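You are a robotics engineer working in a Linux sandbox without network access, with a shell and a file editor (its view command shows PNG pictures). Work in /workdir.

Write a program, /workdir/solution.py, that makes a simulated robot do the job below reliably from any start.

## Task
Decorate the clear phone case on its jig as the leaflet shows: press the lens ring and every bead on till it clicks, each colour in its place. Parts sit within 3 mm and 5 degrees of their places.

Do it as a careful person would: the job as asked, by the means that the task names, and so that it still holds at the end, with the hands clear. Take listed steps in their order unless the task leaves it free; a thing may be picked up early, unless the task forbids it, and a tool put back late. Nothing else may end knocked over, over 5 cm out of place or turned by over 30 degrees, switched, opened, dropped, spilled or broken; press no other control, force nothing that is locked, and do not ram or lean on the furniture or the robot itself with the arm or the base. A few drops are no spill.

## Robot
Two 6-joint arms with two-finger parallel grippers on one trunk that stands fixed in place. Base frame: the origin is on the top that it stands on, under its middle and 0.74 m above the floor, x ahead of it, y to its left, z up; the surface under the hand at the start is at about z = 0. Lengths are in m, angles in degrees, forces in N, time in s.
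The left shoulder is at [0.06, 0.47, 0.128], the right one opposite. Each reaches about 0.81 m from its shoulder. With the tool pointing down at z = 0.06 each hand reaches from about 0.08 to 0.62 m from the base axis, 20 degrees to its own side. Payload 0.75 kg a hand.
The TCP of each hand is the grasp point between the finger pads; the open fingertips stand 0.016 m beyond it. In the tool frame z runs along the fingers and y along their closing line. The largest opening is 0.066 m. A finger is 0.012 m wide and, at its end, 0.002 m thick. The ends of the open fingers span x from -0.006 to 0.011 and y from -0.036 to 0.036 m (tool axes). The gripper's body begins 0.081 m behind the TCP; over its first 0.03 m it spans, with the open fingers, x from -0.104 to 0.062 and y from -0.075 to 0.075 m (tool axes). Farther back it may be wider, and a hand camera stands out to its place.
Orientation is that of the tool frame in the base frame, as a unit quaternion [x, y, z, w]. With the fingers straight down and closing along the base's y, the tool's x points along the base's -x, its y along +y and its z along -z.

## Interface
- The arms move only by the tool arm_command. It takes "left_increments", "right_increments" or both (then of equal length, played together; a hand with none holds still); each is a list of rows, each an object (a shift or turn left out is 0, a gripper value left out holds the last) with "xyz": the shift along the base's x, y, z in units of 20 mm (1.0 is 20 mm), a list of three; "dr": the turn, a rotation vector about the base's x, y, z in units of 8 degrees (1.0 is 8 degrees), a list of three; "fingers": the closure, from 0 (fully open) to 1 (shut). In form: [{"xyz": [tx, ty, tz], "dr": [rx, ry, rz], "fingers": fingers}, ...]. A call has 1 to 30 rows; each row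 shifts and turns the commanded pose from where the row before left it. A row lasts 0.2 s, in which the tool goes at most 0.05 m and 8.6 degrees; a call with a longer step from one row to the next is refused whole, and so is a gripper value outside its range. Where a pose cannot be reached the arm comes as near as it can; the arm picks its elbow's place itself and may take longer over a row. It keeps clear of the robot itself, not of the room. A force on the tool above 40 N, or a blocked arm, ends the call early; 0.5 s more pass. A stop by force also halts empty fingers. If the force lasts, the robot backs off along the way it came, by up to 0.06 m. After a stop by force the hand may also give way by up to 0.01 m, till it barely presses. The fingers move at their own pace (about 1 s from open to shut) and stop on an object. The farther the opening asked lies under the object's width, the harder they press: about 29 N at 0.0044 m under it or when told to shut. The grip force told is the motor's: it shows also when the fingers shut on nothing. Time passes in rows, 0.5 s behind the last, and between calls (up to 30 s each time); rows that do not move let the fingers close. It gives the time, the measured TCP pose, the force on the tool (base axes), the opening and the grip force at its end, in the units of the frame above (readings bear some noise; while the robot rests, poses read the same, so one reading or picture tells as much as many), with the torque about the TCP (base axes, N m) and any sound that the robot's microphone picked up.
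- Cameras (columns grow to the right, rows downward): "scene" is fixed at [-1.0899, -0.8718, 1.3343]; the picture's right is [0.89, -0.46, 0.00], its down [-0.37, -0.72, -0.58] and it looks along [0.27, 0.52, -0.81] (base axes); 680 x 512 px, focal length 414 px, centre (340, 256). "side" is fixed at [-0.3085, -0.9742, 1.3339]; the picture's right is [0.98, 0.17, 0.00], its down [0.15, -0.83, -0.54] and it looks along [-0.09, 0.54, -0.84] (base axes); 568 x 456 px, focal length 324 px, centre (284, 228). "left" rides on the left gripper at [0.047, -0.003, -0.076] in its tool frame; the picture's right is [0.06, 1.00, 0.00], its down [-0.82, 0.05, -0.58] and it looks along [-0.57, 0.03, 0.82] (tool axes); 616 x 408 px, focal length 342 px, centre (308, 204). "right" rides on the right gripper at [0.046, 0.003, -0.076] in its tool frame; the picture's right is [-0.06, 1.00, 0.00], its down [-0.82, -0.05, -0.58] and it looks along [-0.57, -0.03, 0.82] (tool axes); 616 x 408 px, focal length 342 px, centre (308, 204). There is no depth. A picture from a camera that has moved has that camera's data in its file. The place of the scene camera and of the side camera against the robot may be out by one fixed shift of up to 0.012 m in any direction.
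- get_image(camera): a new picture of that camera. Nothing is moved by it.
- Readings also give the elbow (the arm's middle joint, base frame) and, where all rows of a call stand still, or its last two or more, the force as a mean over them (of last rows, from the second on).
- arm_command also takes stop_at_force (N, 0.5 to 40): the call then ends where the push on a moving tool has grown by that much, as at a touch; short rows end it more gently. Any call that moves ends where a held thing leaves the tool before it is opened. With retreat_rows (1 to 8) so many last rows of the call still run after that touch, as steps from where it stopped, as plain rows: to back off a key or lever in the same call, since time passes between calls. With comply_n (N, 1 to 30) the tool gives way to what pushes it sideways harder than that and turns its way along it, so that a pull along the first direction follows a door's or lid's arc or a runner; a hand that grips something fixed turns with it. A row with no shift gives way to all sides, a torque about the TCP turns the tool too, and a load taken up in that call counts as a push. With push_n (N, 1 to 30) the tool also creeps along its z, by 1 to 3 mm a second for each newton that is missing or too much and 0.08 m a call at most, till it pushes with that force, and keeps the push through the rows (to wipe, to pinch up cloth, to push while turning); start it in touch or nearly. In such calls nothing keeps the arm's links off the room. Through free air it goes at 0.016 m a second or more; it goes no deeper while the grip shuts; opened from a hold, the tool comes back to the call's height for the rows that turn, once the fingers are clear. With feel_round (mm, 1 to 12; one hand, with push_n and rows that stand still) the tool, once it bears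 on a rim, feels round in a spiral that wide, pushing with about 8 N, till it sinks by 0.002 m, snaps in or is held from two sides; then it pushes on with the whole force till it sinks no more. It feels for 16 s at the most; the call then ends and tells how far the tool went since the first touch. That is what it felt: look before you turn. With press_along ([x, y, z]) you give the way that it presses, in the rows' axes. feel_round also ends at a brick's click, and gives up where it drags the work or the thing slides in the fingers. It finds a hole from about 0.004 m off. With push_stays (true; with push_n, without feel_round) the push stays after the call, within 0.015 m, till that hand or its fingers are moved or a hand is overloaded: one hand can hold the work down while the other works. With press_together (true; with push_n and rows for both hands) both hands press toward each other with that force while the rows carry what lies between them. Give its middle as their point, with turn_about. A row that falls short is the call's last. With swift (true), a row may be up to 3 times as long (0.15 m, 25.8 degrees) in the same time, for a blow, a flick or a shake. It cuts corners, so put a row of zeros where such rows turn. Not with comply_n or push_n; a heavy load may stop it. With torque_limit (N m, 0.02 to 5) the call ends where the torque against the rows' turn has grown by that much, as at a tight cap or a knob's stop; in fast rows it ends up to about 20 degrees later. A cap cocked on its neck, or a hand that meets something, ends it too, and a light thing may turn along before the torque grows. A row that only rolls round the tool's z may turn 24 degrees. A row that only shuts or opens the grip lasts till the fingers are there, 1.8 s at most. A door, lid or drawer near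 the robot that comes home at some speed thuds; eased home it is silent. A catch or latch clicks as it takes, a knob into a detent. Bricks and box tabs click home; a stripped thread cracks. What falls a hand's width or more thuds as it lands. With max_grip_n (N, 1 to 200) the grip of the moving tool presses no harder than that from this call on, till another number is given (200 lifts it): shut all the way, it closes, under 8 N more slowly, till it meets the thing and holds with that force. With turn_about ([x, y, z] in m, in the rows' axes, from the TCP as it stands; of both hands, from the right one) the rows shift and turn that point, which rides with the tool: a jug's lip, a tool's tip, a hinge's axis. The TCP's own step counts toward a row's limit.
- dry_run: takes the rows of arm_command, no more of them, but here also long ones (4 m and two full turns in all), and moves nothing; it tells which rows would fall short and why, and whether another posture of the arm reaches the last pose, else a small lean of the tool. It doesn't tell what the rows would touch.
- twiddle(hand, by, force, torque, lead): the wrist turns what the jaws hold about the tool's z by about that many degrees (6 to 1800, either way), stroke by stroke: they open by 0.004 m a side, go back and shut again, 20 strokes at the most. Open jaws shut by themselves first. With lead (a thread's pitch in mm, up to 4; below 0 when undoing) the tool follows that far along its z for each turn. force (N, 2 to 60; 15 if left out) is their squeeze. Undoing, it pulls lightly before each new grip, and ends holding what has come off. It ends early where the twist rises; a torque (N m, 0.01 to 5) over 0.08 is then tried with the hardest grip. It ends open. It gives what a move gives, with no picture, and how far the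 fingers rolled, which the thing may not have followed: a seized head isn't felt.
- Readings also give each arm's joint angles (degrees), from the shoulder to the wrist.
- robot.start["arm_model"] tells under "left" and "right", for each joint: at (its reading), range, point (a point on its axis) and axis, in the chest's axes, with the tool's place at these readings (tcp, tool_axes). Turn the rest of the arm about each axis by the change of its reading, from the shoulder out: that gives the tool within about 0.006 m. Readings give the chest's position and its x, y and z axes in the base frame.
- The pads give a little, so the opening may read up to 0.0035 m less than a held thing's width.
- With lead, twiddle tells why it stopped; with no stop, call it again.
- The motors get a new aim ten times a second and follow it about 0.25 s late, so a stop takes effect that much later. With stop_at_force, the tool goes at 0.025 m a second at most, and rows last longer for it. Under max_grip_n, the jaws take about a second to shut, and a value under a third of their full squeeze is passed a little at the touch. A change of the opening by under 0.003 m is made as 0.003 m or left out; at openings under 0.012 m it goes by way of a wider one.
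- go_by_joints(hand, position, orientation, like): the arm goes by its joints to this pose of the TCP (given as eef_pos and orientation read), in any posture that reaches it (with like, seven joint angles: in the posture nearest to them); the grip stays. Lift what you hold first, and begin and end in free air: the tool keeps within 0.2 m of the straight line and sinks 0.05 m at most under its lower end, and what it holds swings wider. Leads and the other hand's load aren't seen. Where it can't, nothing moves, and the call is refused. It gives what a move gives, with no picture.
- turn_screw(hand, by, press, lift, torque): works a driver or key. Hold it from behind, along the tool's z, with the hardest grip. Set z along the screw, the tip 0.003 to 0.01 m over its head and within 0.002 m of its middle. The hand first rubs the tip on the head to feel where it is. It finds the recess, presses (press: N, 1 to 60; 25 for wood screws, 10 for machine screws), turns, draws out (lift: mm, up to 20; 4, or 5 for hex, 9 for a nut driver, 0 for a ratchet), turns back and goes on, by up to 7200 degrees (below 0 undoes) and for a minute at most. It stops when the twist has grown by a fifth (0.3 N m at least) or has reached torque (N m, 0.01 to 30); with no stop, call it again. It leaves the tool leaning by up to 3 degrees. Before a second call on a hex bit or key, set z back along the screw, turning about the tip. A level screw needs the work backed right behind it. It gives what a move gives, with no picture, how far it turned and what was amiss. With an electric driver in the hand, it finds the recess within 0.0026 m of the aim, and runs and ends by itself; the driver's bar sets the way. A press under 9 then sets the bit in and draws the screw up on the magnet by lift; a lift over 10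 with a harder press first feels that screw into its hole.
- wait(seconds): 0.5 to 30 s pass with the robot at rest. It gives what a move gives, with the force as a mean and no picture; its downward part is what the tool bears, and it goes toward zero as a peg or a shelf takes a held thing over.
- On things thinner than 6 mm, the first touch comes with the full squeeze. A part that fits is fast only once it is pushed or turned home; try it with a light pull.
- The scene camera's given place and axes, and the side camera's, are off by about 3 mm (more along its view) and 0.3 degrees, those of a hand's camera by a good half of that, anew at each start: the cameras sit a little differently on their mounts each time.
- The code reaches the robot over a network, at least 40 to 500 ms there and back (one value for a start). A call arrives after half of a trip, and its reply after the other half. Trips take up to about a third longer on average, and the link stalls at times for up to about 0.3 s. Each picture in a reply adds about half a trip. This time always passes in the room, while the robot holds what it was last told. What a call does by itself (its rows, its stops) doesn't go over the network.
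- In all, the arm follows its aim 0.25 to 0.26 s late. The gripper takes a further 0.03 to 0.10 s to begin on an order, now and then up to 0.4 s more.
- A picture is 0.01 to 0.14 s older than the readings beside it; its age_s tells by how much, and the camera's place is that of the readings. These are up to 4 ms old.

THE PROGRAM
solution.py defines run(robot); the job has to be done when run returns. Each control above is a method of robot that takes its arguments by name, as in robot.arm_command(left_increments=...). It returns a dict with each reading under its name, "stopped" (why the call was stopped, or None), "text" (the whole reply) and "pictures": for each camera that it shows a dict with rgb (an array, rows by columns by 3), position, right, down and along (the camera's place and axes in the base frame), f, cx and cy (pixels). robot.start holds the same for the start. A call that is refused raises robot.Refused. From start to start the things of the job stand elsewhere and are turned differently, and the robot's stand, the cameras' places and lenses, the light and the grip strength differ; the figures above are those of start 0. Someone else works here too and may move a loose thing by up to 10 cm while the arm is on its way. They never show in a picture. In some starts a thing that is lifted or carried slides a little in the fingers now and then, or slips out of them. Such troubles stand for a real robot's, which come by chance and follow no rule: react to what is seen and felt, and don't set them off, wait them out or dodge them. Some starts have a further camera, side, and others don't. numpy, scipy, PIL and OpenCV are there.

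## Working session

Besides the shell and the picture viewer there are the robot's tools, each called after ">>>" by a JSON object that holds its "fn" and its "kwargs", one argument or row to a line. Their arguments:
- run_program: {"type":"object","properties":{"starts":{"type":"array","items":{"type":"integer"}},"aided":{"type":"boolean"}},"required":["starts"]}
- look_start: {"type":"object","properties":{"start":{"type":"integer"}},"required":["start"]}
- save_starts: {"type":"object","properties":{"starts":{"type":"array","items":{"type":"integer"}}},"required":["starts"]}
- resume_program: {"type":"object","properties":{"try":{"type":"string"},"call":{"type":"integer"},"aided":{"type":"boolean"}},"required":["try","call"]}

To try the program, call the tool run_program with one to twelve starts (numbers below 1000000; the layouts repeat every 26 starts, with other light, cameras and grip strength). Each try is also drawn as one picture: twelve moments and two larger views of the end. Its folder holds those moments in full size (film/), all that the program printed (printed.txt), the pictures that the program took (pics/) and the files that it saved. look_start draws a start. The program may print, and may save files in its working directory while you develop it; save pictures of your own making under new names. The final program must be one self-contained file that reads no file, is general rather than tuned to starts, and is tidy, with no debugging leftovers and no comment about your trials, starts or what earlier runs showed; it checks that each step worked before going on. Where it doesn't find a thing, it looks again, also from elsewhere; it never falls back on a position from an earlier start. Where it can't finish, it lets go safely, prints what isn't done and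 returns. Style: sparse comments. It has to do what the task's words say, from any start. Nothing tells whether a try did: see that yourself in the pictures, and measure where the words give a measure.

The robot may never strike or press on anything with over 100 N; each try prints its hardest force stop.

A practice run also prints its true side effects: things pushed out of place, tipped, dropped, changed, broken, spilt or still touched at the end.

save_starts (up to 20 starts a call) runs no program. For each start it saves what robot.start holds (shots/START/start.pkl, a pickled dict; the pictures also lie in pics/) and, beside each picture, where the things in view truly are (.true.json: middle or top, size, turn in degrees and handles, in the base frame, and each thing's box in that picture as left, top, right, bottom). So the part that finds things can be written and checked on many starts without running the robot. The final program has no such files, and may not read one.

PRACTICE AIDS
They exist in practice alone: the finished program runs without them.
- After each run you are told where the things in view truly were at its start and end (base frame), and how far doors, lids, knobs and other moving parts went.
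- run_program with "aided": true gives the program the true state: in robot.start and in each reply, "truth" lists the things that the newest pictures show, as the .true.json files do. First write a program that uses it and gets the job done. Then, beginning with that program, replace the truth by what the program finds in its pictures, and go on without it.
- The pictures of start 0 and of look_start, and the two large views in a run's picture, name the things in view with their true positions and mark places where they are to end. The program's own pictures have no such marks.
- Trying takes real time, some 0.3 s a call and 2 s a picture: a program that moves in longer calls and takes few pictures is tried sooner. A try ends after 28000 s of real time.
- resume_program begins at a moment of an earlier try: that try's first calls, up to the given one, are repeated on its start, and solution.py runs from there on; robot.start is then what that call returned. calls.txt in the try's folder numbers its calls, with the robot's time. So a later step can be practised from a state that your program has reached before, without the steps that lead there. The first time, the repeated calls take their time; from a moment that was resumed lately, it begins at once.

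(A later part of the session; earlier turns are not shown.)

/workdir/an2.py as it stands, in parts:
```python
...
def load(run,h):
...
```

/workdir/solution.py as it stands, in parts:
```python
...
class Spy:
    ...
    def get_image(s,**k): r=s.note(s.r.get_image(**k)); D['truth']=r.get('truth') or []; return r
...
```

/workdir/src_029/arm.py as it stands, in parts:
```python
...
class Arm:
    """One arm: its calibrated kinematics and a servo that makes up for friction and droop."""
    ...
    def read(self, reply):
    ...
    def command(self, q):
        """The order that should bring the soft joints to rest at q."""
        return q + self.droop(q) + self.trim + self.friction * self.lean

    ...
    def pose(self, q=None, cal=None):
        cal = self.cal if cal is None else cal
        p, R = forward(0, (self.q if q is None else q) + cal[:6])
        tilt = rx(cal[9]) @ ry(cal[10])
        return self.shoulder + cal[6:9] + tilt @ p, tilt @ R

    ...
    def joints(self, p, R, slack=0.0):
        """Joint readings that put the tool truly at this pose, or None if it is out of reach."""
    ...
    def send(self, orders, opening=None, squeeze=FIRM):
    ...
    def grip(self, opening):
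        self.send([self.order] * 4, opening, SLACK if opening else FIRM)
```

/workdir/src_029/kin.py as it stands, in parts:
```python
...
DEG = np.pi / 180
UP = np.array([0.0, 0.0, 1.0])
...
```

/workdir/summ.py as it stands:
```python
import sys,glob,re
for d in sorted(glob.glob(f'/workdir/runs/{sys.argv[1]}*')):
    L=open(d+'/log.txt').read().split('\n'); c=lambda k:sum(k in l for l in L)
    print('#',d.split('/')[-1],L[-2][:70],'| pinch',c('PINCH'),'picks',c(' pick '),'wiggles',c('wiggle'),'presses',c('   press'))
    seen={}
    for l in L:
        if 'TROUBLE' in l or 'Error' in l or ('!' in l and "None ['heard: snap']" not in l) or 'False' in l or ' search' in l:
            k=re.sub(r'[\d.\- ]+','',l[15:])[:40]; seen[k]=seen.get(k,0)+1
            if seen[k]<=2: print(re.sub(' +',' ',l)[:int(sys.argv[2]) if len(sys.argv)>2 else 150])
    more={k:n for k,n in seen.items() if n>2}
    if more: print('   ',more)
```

>>> {"fn": "run_program", "kwargs": {
  "starts": [1009,2024,3039,4054,5017,6006,7021,8010],
  "aided": true
}}

```text
start 1009: the program ran to its end; ended at 1310 s after 633 calls; force stops 0; side effects: none; picture: runs/030_start1009/film.png
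truly, at the start (base frame, m): lens ring middle [0.407, -0.197, 0.013], turned -90.0 degrees; green bead middle [0.375, -0.303, 0.007], turned 101.0 degrees; blue bead middle [0.391, -0.141, 0.015], turned 82.0 degrees; green bead middle [0.41, 0.202, 0.015], turned -90.0 degrees; red bead middle [0.413, 0.155, 0.015], turned 166.0 degrees; green bead middle [0.308, 0.24, 0.007], turned -109.0 degrees; yellow bead middle [0.433, -0.084, 0.008], turned 151.0 degrees; yellow bead middle [0.305, 0.056, 0.007], turned 70.0 degrees; red bead middle [0.42, 0.081, 0.015], turned 9.0 degrees; green bead middle [0.384, 0.22, 0.015], turned 90.0 degrees; bead phone case middle [0.328, -0.02, 0.029], turned -90.0 degrees; left bead board middle [0.328, 0.155, 0.007], turned -90.0 degrees; case jig middle [0.328, -0.02, 0.015], turned -90.0 degrees; right bead board middle [0.335, -0.197, 0.007], turned -90.0 degrees; bead case leaflet middle [0.589, 0.02, 0.133], turned -95.0 degrees; lens board middle [0.098, 0.135, -0.136], turned -90.0 degrees
truly, at the end (base frame, m): lens ring middle [0.386, 0.0, 0.036], turned -121.0 degrees; purple bead middle [0.384, -0.045, 0.041], turned 64.0 degrees; yellow bead middle [0.358, 0.005, 0.041], turned -179.0 degrees; green bead middle [0.311, -0.045, 0.041], turned -71.0 degrees; red bead middle [0.347, -0.02, 0.041], turned -42.0 degrees; green bead middle [0.358, -0.045, 0.041], turned 68.0 degrees; yellow bead middle [0.335, -0.045, 0.041], turned 110.0 degrees; blue bead middle [0.323, -0.02, 0.041], turned 61.0 degrees; yellow bead middle [0.288, -0.045, 0.041], turned 89.0 degrees; green bead middle [0.264, -0.045, 0.041], turned 90.0 degrees; red bead middle [0.264, 0.005, 0.041], turned 120.0 degrees; green bead middle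 [0.335, 0.005, 0.041], turned 105.0 degrees; yellow bead middle [0.311, 0.005, 0.041], turned -82.0 degrees; yellow bead middle [0.276, -0.02, 0.041], turned -3.0 degrees; red bead middle [0.3, -0.02, 0.041], turned 106.0 degrees; green bead middle [0.288, 0.005, 0.041], turned 121.0 degrees
The ring and all beads have clicked into their places.

start 2024: the program ran to its end; ended at 1279 s after 701 calls; force stops 0; side effects: none; picture: runs/030_start2024/film.png
truly, at the start (base frame, m): lens ring middle [0.4, -0.245, 0.013], turned -90.0 degrees; purple bead middle [0.37, -0.155, 0.007], turned 127.0 degrees; yellow bead middle [0.195, -0.157, 0.007], turned 55.0 degrees; green bead middle [0.336, -0.35, 0.007], turned -24.0 degrees; green bead middle [0.23, -0.234, 0.015], turned -51.0 degrees; blue bead middle [0.437, -0.288, 0.007], turned -139.0 degrees; green bead middle [0.42, 0.191, 0.007], turned 43.0 degrees; red bead middle [0.378, 0.175, 0.015], turned 59.0 degrees; green bead middle [0.421, 0.151, 0.015], turned 34.0 degrees; yellow bead middle [0.231, -0.298, 0.015], turned 134.0 degrees; yellow bead middle [0.415, 0.05, 0.015], turned 132.0 degrees; red bead middle [0.398, 0.11, 0.015], turned -60.0 degrees; green bead middle [0.359, 0.003, 0.007], turned 131.0 degrees; left bead board middle [0.328, 0.105, 0.007], turned -90.0 degrees; bead phone case middle [0.328, -0.07, 0.029], turned -90.0 degrees; case jig middle [0.328, -0.07, 0.015], turned -90.0 degrees
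truly, at the end (base frame, m): lens ring middle [0.385, -0.05, 0.036], turned -62.0 degrees; purple bead middle [0.384, -0.095, 0.041], turned -45.0 degrees; yellow bead middle [0.334, -0.095, 0.041], turned 132.0 degrees; green bead middle [0.334, -0.045, 0.041], turned 60.0 degrees; red bead middle [0.346, -0.07, 0.041], turned 44.0 degrees; green bead middle [0.358, -0.095, 0.041], turned 44.0 degrees; yellow bead middle [0.287, -0.095, 0.041], turned 153.0 degrees; blue bead middle [0.323, -0.07, 0.041], turned 59.0 degrees; yellow bead middle [0.311, -0.045, 0.041], turned 89.0 degrees; green bead middle [0.311, -0.095, 0.041], turned 74.0 degrees; red bead middle [0.299, -0.07, 0.041], turned 45.0 degrees; green bead middle [0.287, -0.045, 0.041], turned 103.0 degrees; yellow bead middle [0.358, -0.045, 0.041], turned 59.0 degrees; yellow bead middle [0.276, -0.07, 0.041], turned 88.0 degrees; red bead middle [0.264, -0.045, 0.041], turned 104.0 degrees; green bead middle [0.264, -0.095, 0.041], turned -143.0 degrees
The ring and all beads have clicked into their places.

start 3039: the program ran to its end; ended at 1860 s after 848 calls; force stops 0; side effects: none; picture: runs/030_start3039/film.png
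truly, at the start (base frame, m): lens ring middle [0.4, -0.245, 0.013], turned -90.0 degrees; purple bead middle [0.412, -0.194, 0.015], turned 118.0 degrees; green bead middle [0.385, -0.33, 0.007], turned -118.0 degrees; green bead middle [0.378, -0.191, 0.015], turned 45.0 degrees; blue bead middle [0.26, -0.245, 0.019], turned -90.0 degrees; green bead middle [0.357, 0.192, 0.007], turned -105.0 degrees; red bead middle [0.332, 0.015, 0.007], turned -81.0 degrees; green bead middle [0.426, 0.165, 0.015], turned -158.0 degrees; yellow bead middle [0.339, -0.139, 0.007], turned 175.0 degrees; yellow bead middle [0.393, 0.109, 0.015], turned -9.0 degrees; green bead middle [0.41, 0.064, 0.015], turned 82.0 degrees; left bead board middle [0.328, 0.105, 0.007], turned -90.0 degrees; bead phone case middle [0.328, -0.07, 0.029], turned -90.0 degrees; case jig middle [0.328, -0.07, 0.015], turned -90.0 degrees; right bead board middle [0.328, -0.245, 0.007], turned -90.0 degrees; bead case leaflet middle [0.58, -0.111, 0.133], turned -85.0 degrees
truly, at the end (base frame, m): lens ring middle [0.386, -0.05, 0.036], turned -58.0 degrees; purple bead middle [0.385, -0.095, 0.041], turned -137.0 degrees; yellow bead middle [0.359, -0.045, 0.041], turned 61.0 degrees; green bead middle [0.359, -0.095, 0.041], turned 77.0 degrees; red bead middle [0.265, -0.045, 0.041], turned 168.0 degrees; green bead middle [0.335, -0.045, 0.041], turned 58.0 degrees; yellow bead middle [0.312, -0.045, 0.041], turned 122.0 degrees; blue bead middle [0.323, -0.07, 0.041], turned 108.0 degrees; yellow bead middle [0.288, -0.095, 0.041], turned -34.0 degrees; green bead middle [0.312, -0.095, 0.041], turned 73.0 degrees; red bead middle [0.347, -0.07, 0.041], turned -27.0 degrees; green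 bead middle [0.265, -0.095, 0.041], turned 45.0 degrees; yellow bead middle [0.335, -0.095, 0.041], turned -74.0 degrees; yellow bead middle [0.276, -0.07, 0.041], turned 63.0 degrees; red bead middle [0.3, -0.07, 0.041], turned -59.0 degrees; green bead middle [0.288, -0.045, 0.041], turned 104.0 degrees
The ring and all beads have clicked into their places.

start 4054: the program ran to its end; ended at 1371 s after 662 calls; force stops 0; side effects: none; picture: runs/030_start4054/film.png
truly, at the start (base frame, m): lens ring middle [0.4, -0.095, 0.013], turned -90.0 degrees; yellow bead middle [0.415, -0.03, 0.015], turned -132.0 degrees; red bead middle [0.209, 0.281, 0.007], turned -70.0 degrees; green bead middle [0.334, 0.009, 0.007], turned -143.0 degrees; green bead middle [0.4, 0.324, 0.015], turned -176.0 degrees; red bead middle [0.286, 0.347, 0.007], turned 3.0 degrees; green bead middle [0.354, 0.167, 0.007], turned 96.0 degrees; yellow bead middle [0.388, 0.261, 0.015], turned -74.0 degrees; red bead middle [0.437, 0.247, 0.007], turned 159.0 degrees; green bead middle [0.39, 0.186, 0.015], turned -57.0 degrees; right bead board middle [0.328, -0.095, 0.007], turned -90.0 degrees; bead phone case middle [0.328, 0.08, 0.029], turned -90.0 degrees; case jig middle [0.328, 0.08, 0.015], turned -90.0 degrees; left bead board middle [0.328, 0.255, 0.007], turned -90.0 degrees; bead case leaflet middle [0.59, 0.008, 0.133], turned -85.0 degrees
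truly, at the end (base frame, m): lens ring middle [0.386, 0.1, 0.036], turned -14.0 degrees; purple bead middle [0.384, 0.055, 0.041], turned 90.0 degrees; yellow bead middle [0.276, 0.08, 0.041], turned 75.0 degrees; green bead middle [0.358, 0.055, 0.041], turned 88.0 degrees; red bead middle [0.346, 0.08, 0.041], turned 132.0 degrees; green bead middle [0.264, 0.055, 0.041], turned -79.0 degrees; yellow bead middle [0.335, 0.055, 0.041], turned 134.0 degrees; blue bead middle [0.323, 0.08, 0.041], turned 29.0 degrees; yellow bead middle [0.311, 0.105, 0.041], turned -109.0 degrees; green bead middle [0.335, 0.105, 0.041], turned 120.0 degrees; red bead middle [0.299, 0.08, 0.041], turned -154.0 degrees; green bead middle [0.311, 0.055, 0.041], turned 28.0 degrees; yellow bead middle [0.358, 0.105, 0.041], turned 102.0 degrees; yellow bead middle [0.288, 0.055, 0.041], turned 120.0 degrees; red bead middle [0.264, 0.105, 0.041], turned 136.0 degrees; green bead middle [0.288, 0.105, 0.041], turned 120.0 degrees
green bead 15 from the lens end: the part is not where it was seen
The ring and all beads have clicked into their places.

start 5017: the program ran to its end; ended at 1567 s after 681 calls; force stops 0; side effects: none; picture: runs/030_start5017/film.png
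truly, at the start (base frame, m): lens ring middle [0.438, -0.167, 0.01], turned 43.0 degrees; purple bead middle [0.38, -0.093, 0.015], turned -138.0 degrees; green bead middle [0.405, -0.264, 0.007], turned -169.0 degrees; green bead middle [0.4, 0.155, 0.015], turned 162.0 degrees; red bead middle [0.385, 0.298, 0.007], turned -2.0 degrees; green bead middle [0.437, 0.122, 0.007], turned 70.0 degrees; yellow bead middle [0.455, -0.22, 0.007], turned 89.0 degrees; red bead middle [0.438, 0.199, 0.007], turned -26.0 degrees; green bead middle [0.317, 0.293, 0.007], turned -9.0 degrees; right bead board middle [0.328, -0.145, 0.007], turned -90.0 degrees; left bead board middle [0.328, 0.205, 0.007], turned -90.0 degrees; bead phone case middle [0.328, 0.03, 0.029], turned -90.0 degrees; case jig middle [0.328, 0.03, 0.015], turned -90.0 degrees; bead case leaflet middle [0.581, 0.064, 0.133], turned -89.0 degrees; lens board middle [0.098, 0.185, -0.136], turned -90.0 degrees
truly, at the end (base frame, m): lens ring middle [0.385, 0.05, 0.036], turned 72.0 degrees; purple bead middle [0.384, 0.005, 0.041], turned -150.0 degrees; yellow bead middle [0.358, 0.055, 0.041], turned -18.0 degrees; green bead middle [0.311, 0.005, 0.041], turned 78.0 degrees; red bead middle [0.346, 0.03, 0.041], turned 120.0 degrees; green bead middle [0.358, 0.005, 0.041], turned -35.0 degrees; yellow bead middle [0.276, 0.03, 0.041], turned 134.0 degrees; blue bead middle [0.323, 0.03, 0.041], turned 74.0 degrees; yellow bead middle [0.287, 0.005, 0.041], turned 119.0 degrees; green bead middle [0.287, 0.055, 0.041], turned 75.0 degrees; red bead middle [0.264, 0.055, 0.041], turned 20.0 degrees; green bead middle [0.264, 0.005, 0.041], turned 120.0 degrees; yellow bead middle [0.311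, 0.055, 0.041], turned -90.0 degrees; yellow bead middle [0.334, 0.005, 0.041], turned -133.0 degrees; red bead middle [0.299, 0.03, 0.041], turned 43.0 degrees; green bead middle [0.334, 0.055, 0.041], turned 146.0 degrees
green bead 5 from the lens end: the part has moved
The ring and all beads have clicked into their places.

start 6006: the program ran to its end; ended at 1406 s after 745 calls; force stops 0; side effects: none; picture: runs/030_start6006/film.png
truly, at the start (base frame, m): lens ring middle [0.4, -0.295, 0.013], turned -90.0 degrees; yellow bead middle [0.425, -0.233, 0.015], turned 127.0 degrees; denim shorts middle [0.297, 0.464, 0.033], its own corners (two of the hem, then the upper outer ends) [[0.287, 0.418, 0.001], [0.417, 0.427, 0.001], [0.416, 0.532, 0.006], [0.267, 0.557, 0.002]], the middle of its top edge [0.373, 0.484, 0.001], 18% lying open; right bead board middle [0.328, -0.295, 0.007], turned -90.0 degrees; bead phone case middle [0.328, -0.12, 0.029], turned -90.0 degrees; case jig middle [0.328, -0.12, 0.015], turned -90.0 degrees; yellow backdrop cloth middle [0.332, -0.758, 0.027], its own corners [[0.269, -0.653, 0.001], [0.334, -0.714, 0.001], [0.393, -0.811, 0.029], [0.371, -0.704, 0.017]], 18% lying open; bead case leaflet middle [0.579, -0.066, 0.133], turned -88.0 degrees
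truly, at the end (base frame, m): lens ring middle [0.385, -0.1, 0.036], turned 91.0 degrees; purple bead middle [0.384, -0.145, 0.041], turned 17.0 degrees; yellow bead middle [0.334, -0.145, 0.041], turned 47.0 degrees; green bead middle [0.358, -0.145, 0.041], turned 16.0 degrees; red bead middle [0.346, -0.12, 0.041], turned 46.0 degrees; green bead middle [0.334, -0.095, 0.041], turned 139.0 degrees; yellow bead middle [0.311, -0.095, 0.041], turned 32.0 degrees; blue bead middle [0.323, -0.12, 0.041], turned -97.0 degrees; yellow bead middle [0.287, -0.145, 0.041], turned 62.0 degrees; green bead middle [0.287, -0.095, 0.041], turned -5.0 degrees; red bead middle [0.299, -0.12, 0.041], turned 76.0 degrees; green bead middle [0.311, -0.145, 0.041], turned -83.0 degrees; yellow bead middle [0.358, -0.095, 0.041], turned 31.0 degrees; yellow bead middle [0.276, -0.12, 0.041], turned 76.0 degrees; red bead middle [0.264, -0.095, 0.041], turned -140.0 degrees; green bead middle [0.264, -0.145, 0.041], turned 61.0 degrees
The ring and all beads have clicked into their places.

start 7021: the program ran to its end; ended at 1457 s after 798 calls; force stops 0; side effects: none; picture: runs/030_start7021/film.png
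truly, at the start (base frame, m): lens ring middle [0.433, -0.179, 0.011], turned -117.0 degrees; yellow bead middle [0.402, -0.13, 0.015], turned 44.0 degrees; green bead middle [0.415, -0.264, 0.007], turned 43.0 degrees; green bead middle [0.305, -0.145, 0.019], turned -90.0 degrees; blue bead middle [0.424, -0.06, 0.007], turned -133.0 degrees; green bead middle [0.383, 0.139, 0.015], turned -116.0 degrees; red bead middle [0.392, 0.202, 0.015], turned 78.0 degrees; green bead middle [0.35, 0.253, 0.019], turned -90.0 degrees; yellow bead middle [0.461, 0.133, 0.007], turned 155.0 degrees; red bead middle [0.311, 0.106, 0.007], turned -174.0 degrees; green bead middle [0.349, 0.29, 0.007], turned 11.0 degrees; right bead board middle [0.328, -0.145, 0.007], turned -90.0 degrees; left bead board middle [0.328, 0.205, 0.007], turned -90.0 degrees; bead phone case middle [0.328, 0.03, 0.029], turned -90.0 degrees; case jig middle [0.328, 0.03, 0.015], turned -90.0 degrees; bead case leaflet middle [0.591, 0.056, 0.133], turned -83.0 degrees
truly, at the end (base frame, m): lens ring middle [0.385, 0.05, 0.036], turned -87.0 degrees; yellow bead middle [0.311, 0.055, 0.041], turned 91.0 degrees; green bead middle [0.311, 0.005, 0.041], turned 76.0 degrees; red bead middle [0.299, 0.03, 0.041], turned -25.0 degrees; yellow bead middle [0.287, 0.005, 0.041], turned 120.0 degrees; blue bead middle [0.323, 0.03, 0.041], turned 75.0 degrees; yellow bead middle [0.334, 0.005, 0.041], turned 106.0 degrees; green bead middle [0.264, 0.005, 0.041], turned 122.0 degrees; red bead middle [0.346, 0.03, 0.041], turned 120.0 degrees; green bead middle [0.287, 0.055, 0.041], turned 94.0 degrees; yellow bead middle [0.358, 0.055, 0.041], turned -89.0 degrees; yellow bead middle [0.276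, 0.03, 0.041], turned -131.0 degrees; red bead middle [0.264, 0.055, 0.041], turned 163.0 degrees; green bead middle [0.334, 0.055, 0.041], turned 132.0 degrees; denim shorts middle [0.297, 0.614, 0.033], its own corners (two of the hem, then the upper outer ends) [[0.287, 0.568, 0.001], [0.417, 0.577, 0.001], [0.415, 0.682, 0.006], [0.267, 0.707, 0.002]], the middle of its top edge [0.373, 0.634, 0.001], 18% lying open; yellow backdrop cloth middle [0.332, -0.608, 0.027], its own corners [[0.269, -0.503, 0.001], [0.334, -0.564, 0.001], [0.393, -0.661, 0.029], [0.371, -0.554, 0.017]], 18% lying open
red bead 4 from the lens end: the part is not where it was seen
red bead 4 from the lens end: the part is not where it was seen
The ring and all beads have clicked into their places.

start 8010: the program ran to its end; ended at 1634 s after 755 calls; force stops 0; side effects: none; picture: runs/030_start8010/film.png
truly, at the start (base frame, m): lens ring middle [0.436, -0.241, 0.01], turned 29.0 degrees; green bead middle [0.381, -0.289, 0.015], turned -96.0 degrees; green bead middle [0.361, -0.162, 0.007], turned 64.0 degrees; blue bead middle [0.419, -0.161, 0.007], turned -83.0 degrees; green bead middle [0.446, 0.105, 0.007], turned 14.0 degrees; red bead middle [0.321, -0.002, 0.008], turned -48.0 degrees; green bead middle [0.421, 0.072, 0.015], turned -87.0 degrees; yellow bead middle [0.321, 0.189, 0.007], turned 43.0 degrees; red bead middle [0.381, 0.114, 0.015], turned 168.0 degrees; left bead board middle [0.328, 0.105, 0.007], turned -90.0 degrees; bead phone case middle [0.328, -0.07, 0.029], turned -90.0 degrees; case jig middle [0.328, -0.07, 0.015], turned -90.0 degrees; right bead board middle [0.328, -0.245, 0.007], turned -90.0 degrees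; bead case leaflet middle [0.586, -0.107, 0.133], turned -90.0 degrees
truly, at the end (base frame, m): lens ring middle [0.386, -0.05, 0.036], turned -168.0 degrees; purple bead middle [0.384, -0.095, 0.041], turned 46.0 degrees; yellow bead middle [0.335, -0.095, 0.041], turned 0.0 degrees; green bead middle [0.358, -0.095, 0.041], turned 30.0 degrees; red bead middle [0.347, -0.07, 0.041], turned 44.0 degrees; green bead middle [0.335, -0.045, 0.041], turned 117.0 degrees; yellow bead middle [0.311, -0.045, 0.041], turned 90.0 degrees; blue bead middle [0.323, -0.07, 0.041], turned 62.0 degrees; yellow bead middle [0.276, -0.07, 0.041], turned -145.0 degrees; green bead middle [0.288, -0.045, 0.041], turned -148.0 degrees; red bead middle [0.264, -0.045, 0.041], turned 56.0 degrees; green bead middle [0.264, -0.095, 0.041], turned 53.0 degrees; yellow bead middle [0.358, -0.045, 0.041], turned -66.0 degrees; yellow bead middle [0.288, -0.095, 0.041], turned 74.0 degrees; red bead middle [0.3, -0.07, 0.041], turned 91.0 degrees; green bead middle [0.311, -0.095, 0.041], turned 75.0 degrees
The ring and all beads have clicked into their places.
```

```bash
cd /workdir; python3 summ.py 030 130; grep -h "   press" runs/030*/log.txt | awk '{print $6,$5,$8}' | sort | uniq -c | tr '\n' ';'; grep -n "tips.*NO" runs/030*/log.txt | sed 's/  */ /g' | cut -c9-120
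```

```text
# 030_start1009  633 1310 1508 END ++++++++++++++++ 16 | pinch 7 picks 23 wiggles 16 presses 17
# 030_start2024  701 1279 1498 END ++++++++++++++++ 16 | pinch 10 picks 26 wiggles 17 presses 16
# 030_start3039  848 1860 2181 END ++++++++++++++++ 16 | pinch 10 picks 26 wiggles 28 presses 22
# 030_start4054  662 1371 1588 END ++++++++++++++++ 16 | pinch 6 picks 22 wiggles 16 presses 21
 616 1271 1471 TROUBLE inspect the part is not where it was seen v119:0.16/76 v119 0.02 [ 0.1 -0.2 0. ]
# 030_start5017  681 1567 1755 END ++++++++++++++++ 16 | pinch 7 picks 24 wiggles 18 presses 21
 276 622 638 TROUBLE pick the part has moved v64:0.75/86 v65:0.58/89 v66:0.58/88 v67 0.00 [0. 0. 0.]
 278 625 641 search v68-68 [[76, -293, 6], [110, 91, 6], [73, 127, 14], [28, 297, 6]]
# 030_start6006  745 1406 1630 END ++++++++++++++++ 16 | pinch 9 picks 26 wiggles 17 presses 22
 283 510 566 sits green bead 5 from the lens end False v71 0.01 [-0.7 0.7 -0.2] 1
# 030_start7021  798 1457 1730 END ++++++++++++++++ 16 | pinch 8 picks 24 wiggles 18 presses 24
 234 423 466 TROUBLE inspect the part is not where it was seen v56:0.00/90 v56 0.00 [0. 0. 0.]
 236 426 468 TROUBLE inspect the part is not where it was seen v57:0.00/90 v57 0.00 [0. 0. 0.]
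# 030_start8010  755 1634 1914 END ++++++++++++++++ 16 | pinch 7 picks 26 wiggles 20 presses 22
 379 801 923 sits yellow bead 8 from the lens end False v83 0.86 [-0.6 0.1 3. ] 1
 412 869 1027 sits yellow bead 8 from the lens end False v90 0.00 [0. 0. 0.] 0
 674 1453 1707 sits red bead 14 from the lens end False v132 0.75 [-0.5 -0. 3.3] 2
      2 hand 13 NO;     29 hand 13 click;     34 hand 17 NO;     10 hand 17 click;     57 hand 8 click;      1 tips 12 NO;     22 tips 12 click;      9 tips 18 click;      1 tips 23 click;_start7021/log.txt:56: 213 381 424 press 12 tips F10 NO drift [-1.6 -1. 0.7] [ 28.4 -25.8 51.6] 0.0046
```

```bash
cd /workdir && f(){ awk -v a=$2 -v b=$3 '$1>=a && $1<=b' runs/$1/log.txt | grep -v settle | sed 's/  */ /g' | cut -c1-135; echo; }; f 030_start6006 262 300; f 030_start8010 360 430; f 030_start8010 655 700; grep -h -A0 "wiggle\|grip v" runs/030_start3039/log.txt | sed 's/  */ /g' | cut -c1-140 | grep -B2 -A1 "wiggle 0.00[234] "
```

```text
 268 480 521 held [ 3.4 0. 17.8] [ 0.3 180. ] w 0.0127 v68 0.49 [ 0.3 0.1 -0.1]
 270 485 528 grip v69 [ 3.2 -0.5 17.7] [ 1.2 -121.6] [0.3, 0.3, 0.26, 0.02, 0.24] att [150.4 -0.2] err [ 0.2 0.1 -0.2] tilt 0
 272 492 537 wiggle 0.0012 [-0.3 0.9 1.4] 0.0127
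 277 501 556 press 17 hand F18 NO drift [-0.6 -0.9 -2.6] [ 5.5 25. 34.7] 0.0136
 283 510 566 sits green bead 5 from the lens end False v71 0.01 [-0.7 0.7 -0.2] 1
 287 517 573 inspect right [ 0.6 11.4 42.8] [ 90. -109.6] v72:0.92/89 v73:0.82/89 err [ 0.3 -0.4 -0.2] tilt 90
 287 517 573 PINCH 6.8
 287 517 573 pick right att [110. -0.] 26 cost None [ 52. 24. 90. 4. 66. -56.]
 294 531 589 held [-1.5 -2.8 11.8] [ 90.2 -140.4] w 0.0152 v74 0.86 [ 0. 0.4 -0.1]
 299 544 606 laid [-162.2 -24.9 7.4] [90.4 80.4]

 361 762 850 held [ 8.2 -0. 17.9] [47.9 -0. ] w 0.0125 v80 0.88 [-0.4 0.8 0. ]
 364 770 865 grip v81 [ 8.5 -0.2 18. ] [47.8 -1.4] [0.36, 0.36, 0.36, 0.05, 0.03] att [-45. 48.4] err [1.2 0.2 0.3] tilt 1
 368 780 881 wiggle 0.0012 [ 0.1 -0.6 1.5] 0.0125
 373 790 907 press 17 hand F28 NO drift [ 0.6 1.5 -1.3] [-16.2 25.9 36.2] 0.0133
 379 801 923 sits yellow bead 8 from the lens end False v83 0.86 [-0.6 0.1 3. ] 1
 385 813 938 inspect right [-17.4 25.8 45.7] [0. 0.] v84:0.97/0 v85:0.43/0 v86:0.49/0 err [-0.5 0.8 1.4] tilt 0
 385 813 939 pick right att [165. -0.] 24 cost 2.2 [ 61. 32. 77. -1. 70. -107.]
 394 833 963 held [ 3.7 -0. 16.3] [ 0. -180.] w 0.0125 v87 0.60 [ 0.4 -1.2 -0.1]
 396 840 973 grip v88 [ 3.9 0.2 16.4] [ 0.3 99.9] [0.39, 0.39, 0.37, 0.03, 0.0] att [-29.9 0. ] err [-1. 0.5 1. ] tilt 1
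 401 850 991 wiggle 0.0012 [-0.5 0.9 2.2] 0.0125
 406 861 1015 press 17 hand F22 NO drift [-0.5 -0.9 -1.4] [-18.1 25. 36.7] 0.0129
 412 869 1027 sits yellow bead 8 from the lens end False v90 0.00 [0. 0. 0.] 0
 417 887 1044 inspect left [-129.3 123.1 6.8] [ 90. -94.3] v91:0.88/87 v92:0.80/91 err [ 0.9 0.3 -0.2] tilt 90
 417 887 1044 pick left att [-94.3 -36. ] 24 cost 3.4 [-77. 52. 55. 10. 106. 18.]
 426 904 1061 held [ 8.7 -0. 17.2] [53.9 -0. ] w 0.0126 v93 0.93 [-0.5 -0.9 -0. ]
 428 909 1068 grip v94 [ 8.9 -0.6 17.2] [53.6 -0.4] [0.5, 0.52, 0.5, 0.09, 0.51] att [ 0.3 54.4] err [-0.8 -0.6 0.1] tilt 1

 656 1415 1650 held [ 8.1 0. 17.4] [47.8 0. ] w 0.0125 v129 0.83 [-0.4 -0.4 0.1]
 658 1421 1658 grip v130 [ 8.3 -0.2 17.5] [47.7 -0.6] [0.38, 0.38, 0.39, 0.05, 0.02] att [-45.1 48. ] err [-0. 0.4 0.3] tilt 0
 663 1432 1674 wiggle 0.0012 [ 0.5 -0.2 1.7] 0.0125
 668 1442 1697 press 17 hand F27 NO drift [-0.2 -0.1 -0.4] [-63.7 24.7 37.3] 0.0133
 674 1453 1707 sits red bead 14 from the lens end False v132 0.75 [-0.5 -0. 3.3] 2
 680 1465 1719 inspect right [-64.2 24.7 45.4] [0. 0.] v133:0.97/0 v134:0.82/0 v135:0.76/0 err [-0.2 -0.3 1.1] tilt 0
 680 1465 1720 pick right att [165. -0.] 24 cost 2.2 [ 66. 28. 84. -1. 67. -102.]
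 691 1484 1736 held [ 4. 0. 17.9] [ 0.1 180. ] w 0.0125 v136 0.56 [ 0.5 -0.1 -0.1]
 693 1490 1744 grip v137 [ 4.3 0.3 18.1] [ 0.8 51.1] [0.35, 0.35, 0.33, 0.1, 0.02] att [-14.7 0. ] err [-0.2 0.3 -0.2] tilt 0
 700 1502 1760 wiggle 0.0012 [-0.3 0. 1. ] 0.0125

 372 783 836 wiggle 0.0012 [1. 1.3 4.2] 0.0126
--
 379 796 864 wiggle 0.002 [ 0.8 -0.6 2.1] 0.0126
--
--
 502 1064 1205 wiggle 0.0012 [ 1.9 -0.4 5. ] 0.0124
--
 508 1075 1223 wiggle 0.002 [-1.2 -0.6 1.7] 0.0124
--
--
 551 1171 1322 wiggle 0.0012 [ 2.6 -1.7 5.2] 0.0125
--
 556 1181 1339 wiggle 0.002 [-1.2 0. 2.2] 0.0125
--
--
 642 1382 1581 wiggle 0.0012 [ 2.6 -1.2 4.9] 0.0125
--
 649 1394 1604 wiggle 0.002 [-1. -0.3 2. ] 0.0125
--
--
 691 1487 1704 wiggle 0.0012 [ 3.5 -2.6 5.5] 0.0123
--
 694 1494 1720 wiggle 0.002 [ 3.2 -0.4 5.5] 0.0123
--
 697 1501 1733 wiggle 0.003 [ 1.4 -2.1 4.8] 0.0122
 700 1509 1743 grip v124 [ 8.4 0.1 16.6] [48.1 0.3] [0.33, 0.31, 0.33, 0.04, 0.32] att [-105.5 47.8] err [-0.5 0.7 0.6] tilt 16
--
 703 1518 1757 wiggle 0.002 [-0.1 -0.9 1.5] 0.0122
--
--
 743 1619 1872 wiggle 0.0012 [ 3.2 -1.1 4.2] 0.0122
--
 748 1629 1887 wiggle 0.002 [-1.6 0.1 1.1] 0.0122
--
--
 793 1730 2003 wiggle 0.0012 [ 2.6 -1.8 5.3] 0.0124
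--
 796 1737 2016 wiggle 0.002 [-1. -0.8 2.3] 0.0124
--
--
 820 1792 2083 wiggle 0.0012 [ 2.6 -0.5 4.5] 0.0125
--
 824 1800 2096 wiggle 0.002 [-0. -1.5 4.2] 0.0125
--
 827 1807 2111 wiggle 0.003 [ 5.9 -2. 4.4] 0.0125
 830 1811 2117 grip v142 [ 9.8 0.1 16.2] [65.2 0.5] [0.53, 0.52, 0.52, 0.13, 0.5] att [-45. 64.9] err [-1.6 0.3 0.3] tilt 6
--
 835 1822 2133 wiggle 0.002 [-0.8 -0.8 1.5] 0.0125
```

```bash
cd /workdir && sed -n 275,281p runs/030_start6006/calls.txt; cat > src/exp9.py <<'E'

import pickle
np.set_printoptions(suppress=True,linewidth=200,precision=1)
class F:
    def __init__(s,r): s.start=pickle.load(open('/workdir/shots/0/start.pkl','rb')); s.r=r
    def arm_command(s,**k):
        r=s.r.arm_command(**k); s.show(r); return r
    def show(s,r):
        R=Rotation.from_quat(r['right_orientation']); s.R0=getattr(s,'R0',R)
        t=s.r.get_image(camera='right')['truth']
        print((np.array(r['right_eef_pos'])+R.apply(PT))*1000,(R*s.R0.inv()).as_rotvec(degrees=True),r['right_wrist_force'],r['right_width'],re.findall('heard:.*',r['text']),[(np.array(x['centre'])*1000,x['tilt']) for x in t if x['name']=='green bead' and abs(x['centre'][0]-.33)<.015 and abs(x['centre'][1]+.1)<.03])
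PT=np.array([3.2,-.5,17.7])/1000
def run(robot):
    f=F(robot); a=Arm(f,'right'); a.read(robot.start); f.show(robot.start); print(a.pose()[1])
    p,R=a.pose(); a.lean=np.sign(a.joints(p-.003*UP,R)-a.q)*(0,1,1,0,0,0); a.order=a.command(a.q)
    a.grip(a.width+.006)
    p,R=a.pose(); q0=a.q
    for h in (.003,.006,.012,.03):
        q=a.joints(p+h*UP,R); a.lean=np.clip(a.lean+(q-q0)/(.1*DEG),-1,1); a.send([a.command(q)]*2)
E
cat src/kin.py src/arm.py src/exp9.py > solution.py
```

```text
275 498.4 s arm_command
276 499.4 s arm_command
277 501.4 s arm_command
278 502.9 s arm_command
279 504.9 s arm_command
280 506.5 s arm_command
281 506.6 s get_image
```

>>> {"fn": "resume_program", "kwargs": {
  "try": "030_start6006",
  "call": 277,
  "aided": true
}}

```text
start 6006: the program ran to its end; ended at 508 s after 11 calls; force stops 0; side effects: none; picture: runs/031_start6006/film.png
truly, at the start (base frame, m): lens ring middle [0.4, -0.295, 0.013], turned -90.0 degrees; yellow bead middle [0.425, -0.233, 0.015], turned 127.0 degrees; denim shorts middle [0.297, 0.464, 0.033], its own corners (two of the hem, then the upper outer ends) [[0.287, 0.418, 0.001], [0.417, 0.427, 0.001], [0.416, 0.532, 0.006], [0.267, 0.557, 0.002]], the middle of its top edge [0.373, 0.484, 0.001], 18% lying open; right bead board middle [0.328, -0.295, 0.007], turned -90.0 degrees; bead phone case middle [0.328, -0.12, 0.029], turned -90.0 degrees; case jig middle [0.328, -0.12, 0.015], turned -90.0 degrees; yellow backdrop cloth middle [0.332, -0.758, 0.027], its own corners [[0.269, -0.653, 0.001], [0.334, -0.714, 0.001], [0.393, -0.811, 0.029], [0.371, -0.704, 0.017]], 18% lying open; bead case leaflet middle [0.579, -0.066, 0.133], turned -88.0 degrees
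truly, at the end (base frame, m): lens ring middle [0.385, -0.101, 0.036], turned 90.0 degrees; red bead middle [0.346, -0.12, 0.041], turned 46.0 degrees; green bead middle [0.334, -0.095, 0.042], turned 31.0 degrees; yellow bead middle [0.181, -0.019, 0.007], turned -98.0 degrees; yellow bead middle [0.267, -0.034, 0.007], turned 177.0 degrees; green bead middle [0.362, -0.051, 0.007], turned 26.0 degrees; yellow bead middle [0.358, -0.095, 0.041], turned 31.0 degrees; bead phone case middle [0.328, -0.12, 0.029], turned -90.0 degrees; case jig middle [0.328, -0.12, 0.015], turned -90.0 degrees; left bead board middle [0.328, 0.055, 0.007], turned -90.0 degrees; right bead board middle [0.327, -0.295, 0.007], turned -90.0 degrees; denim shorts middle [0.297, 0.464, 0.033], its own corners (two of the hem, then the upper outer ends) [[0.287, 0.418, 0.001], [0.417, 0.427, 0.001], [0.416, 0.532, 0.006], [0.267, 0.557, 0.002]], the middle of its top edge [0.373, 0.484, 0.001], 18% lying open; bead case leaflet middle [0.579, -0.066, 0.133], turned -88.0 degrees; lens board middle [0.098, 0.035, -0.136], turned -90.0 degrees; round tape measure middle [0.068, -0.09, -0.253], turned -90.0 degrees; folded shorts middle [0.164, -0.375, -0.23], turned -89.0 degrees
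truly, parts that move: brown carton back bottom flap turns from 90 (shut) to 0 (open) degrees: 0 at the start, 0 to 0 on the way, 0 at the end; brown carton front bottom flap turns from 90 (shut) to 0 (open) degrees: 0 at the start, 0 to 0 on the way, 0 at the end; brown carton left bottom flap turns from 90 (shut) to 0 (open) degrees: 0 at the start, 0 to 0 on the way, 0 at the end
[330.8 -94.8  37.2] [0. 0. 0.] [-0.9, -2.8, 2.5] 0.0136 [] [(array([334., -96.,  42.]), 0)]
[[ 0.8 -0.5 -0. ]
 [-0.5 -0.8  0. ]
 [-0.   0.  -1. ]]
[329.6 -96.6  37.4] [-0.6  0.4  0.2] [-3.1, -3.7, 2.4] 0.0198 [] [(array([334., -95.,  42.]), 0)]
[329.4 -97.5  38.8] [-0.7  0.7  0. ] [-0.7, -0.2, -3.4] 0.0198 [] [(array([334., -96.,  43.]), 0)]
[329.  -97.3  40. ] [-0.9  0.7  0. ] [0.8, 0.2, -4.6] 0.0198 [] [(array([334., -96.,  44.]), 0)]
[329.1 -97.5  45.1] [-1.   0.8  0.2] [-0.4, 0.8, -3.9] 0.0198 [] [(array([334., -96.,  44.]), 1)]
[329.1 -97.9  63.6] [-1.   0.8  0.2] [0.2, 0.1, -3.2] 0.0198 [] [(array([334., -95.,  42.]), 0)]
```

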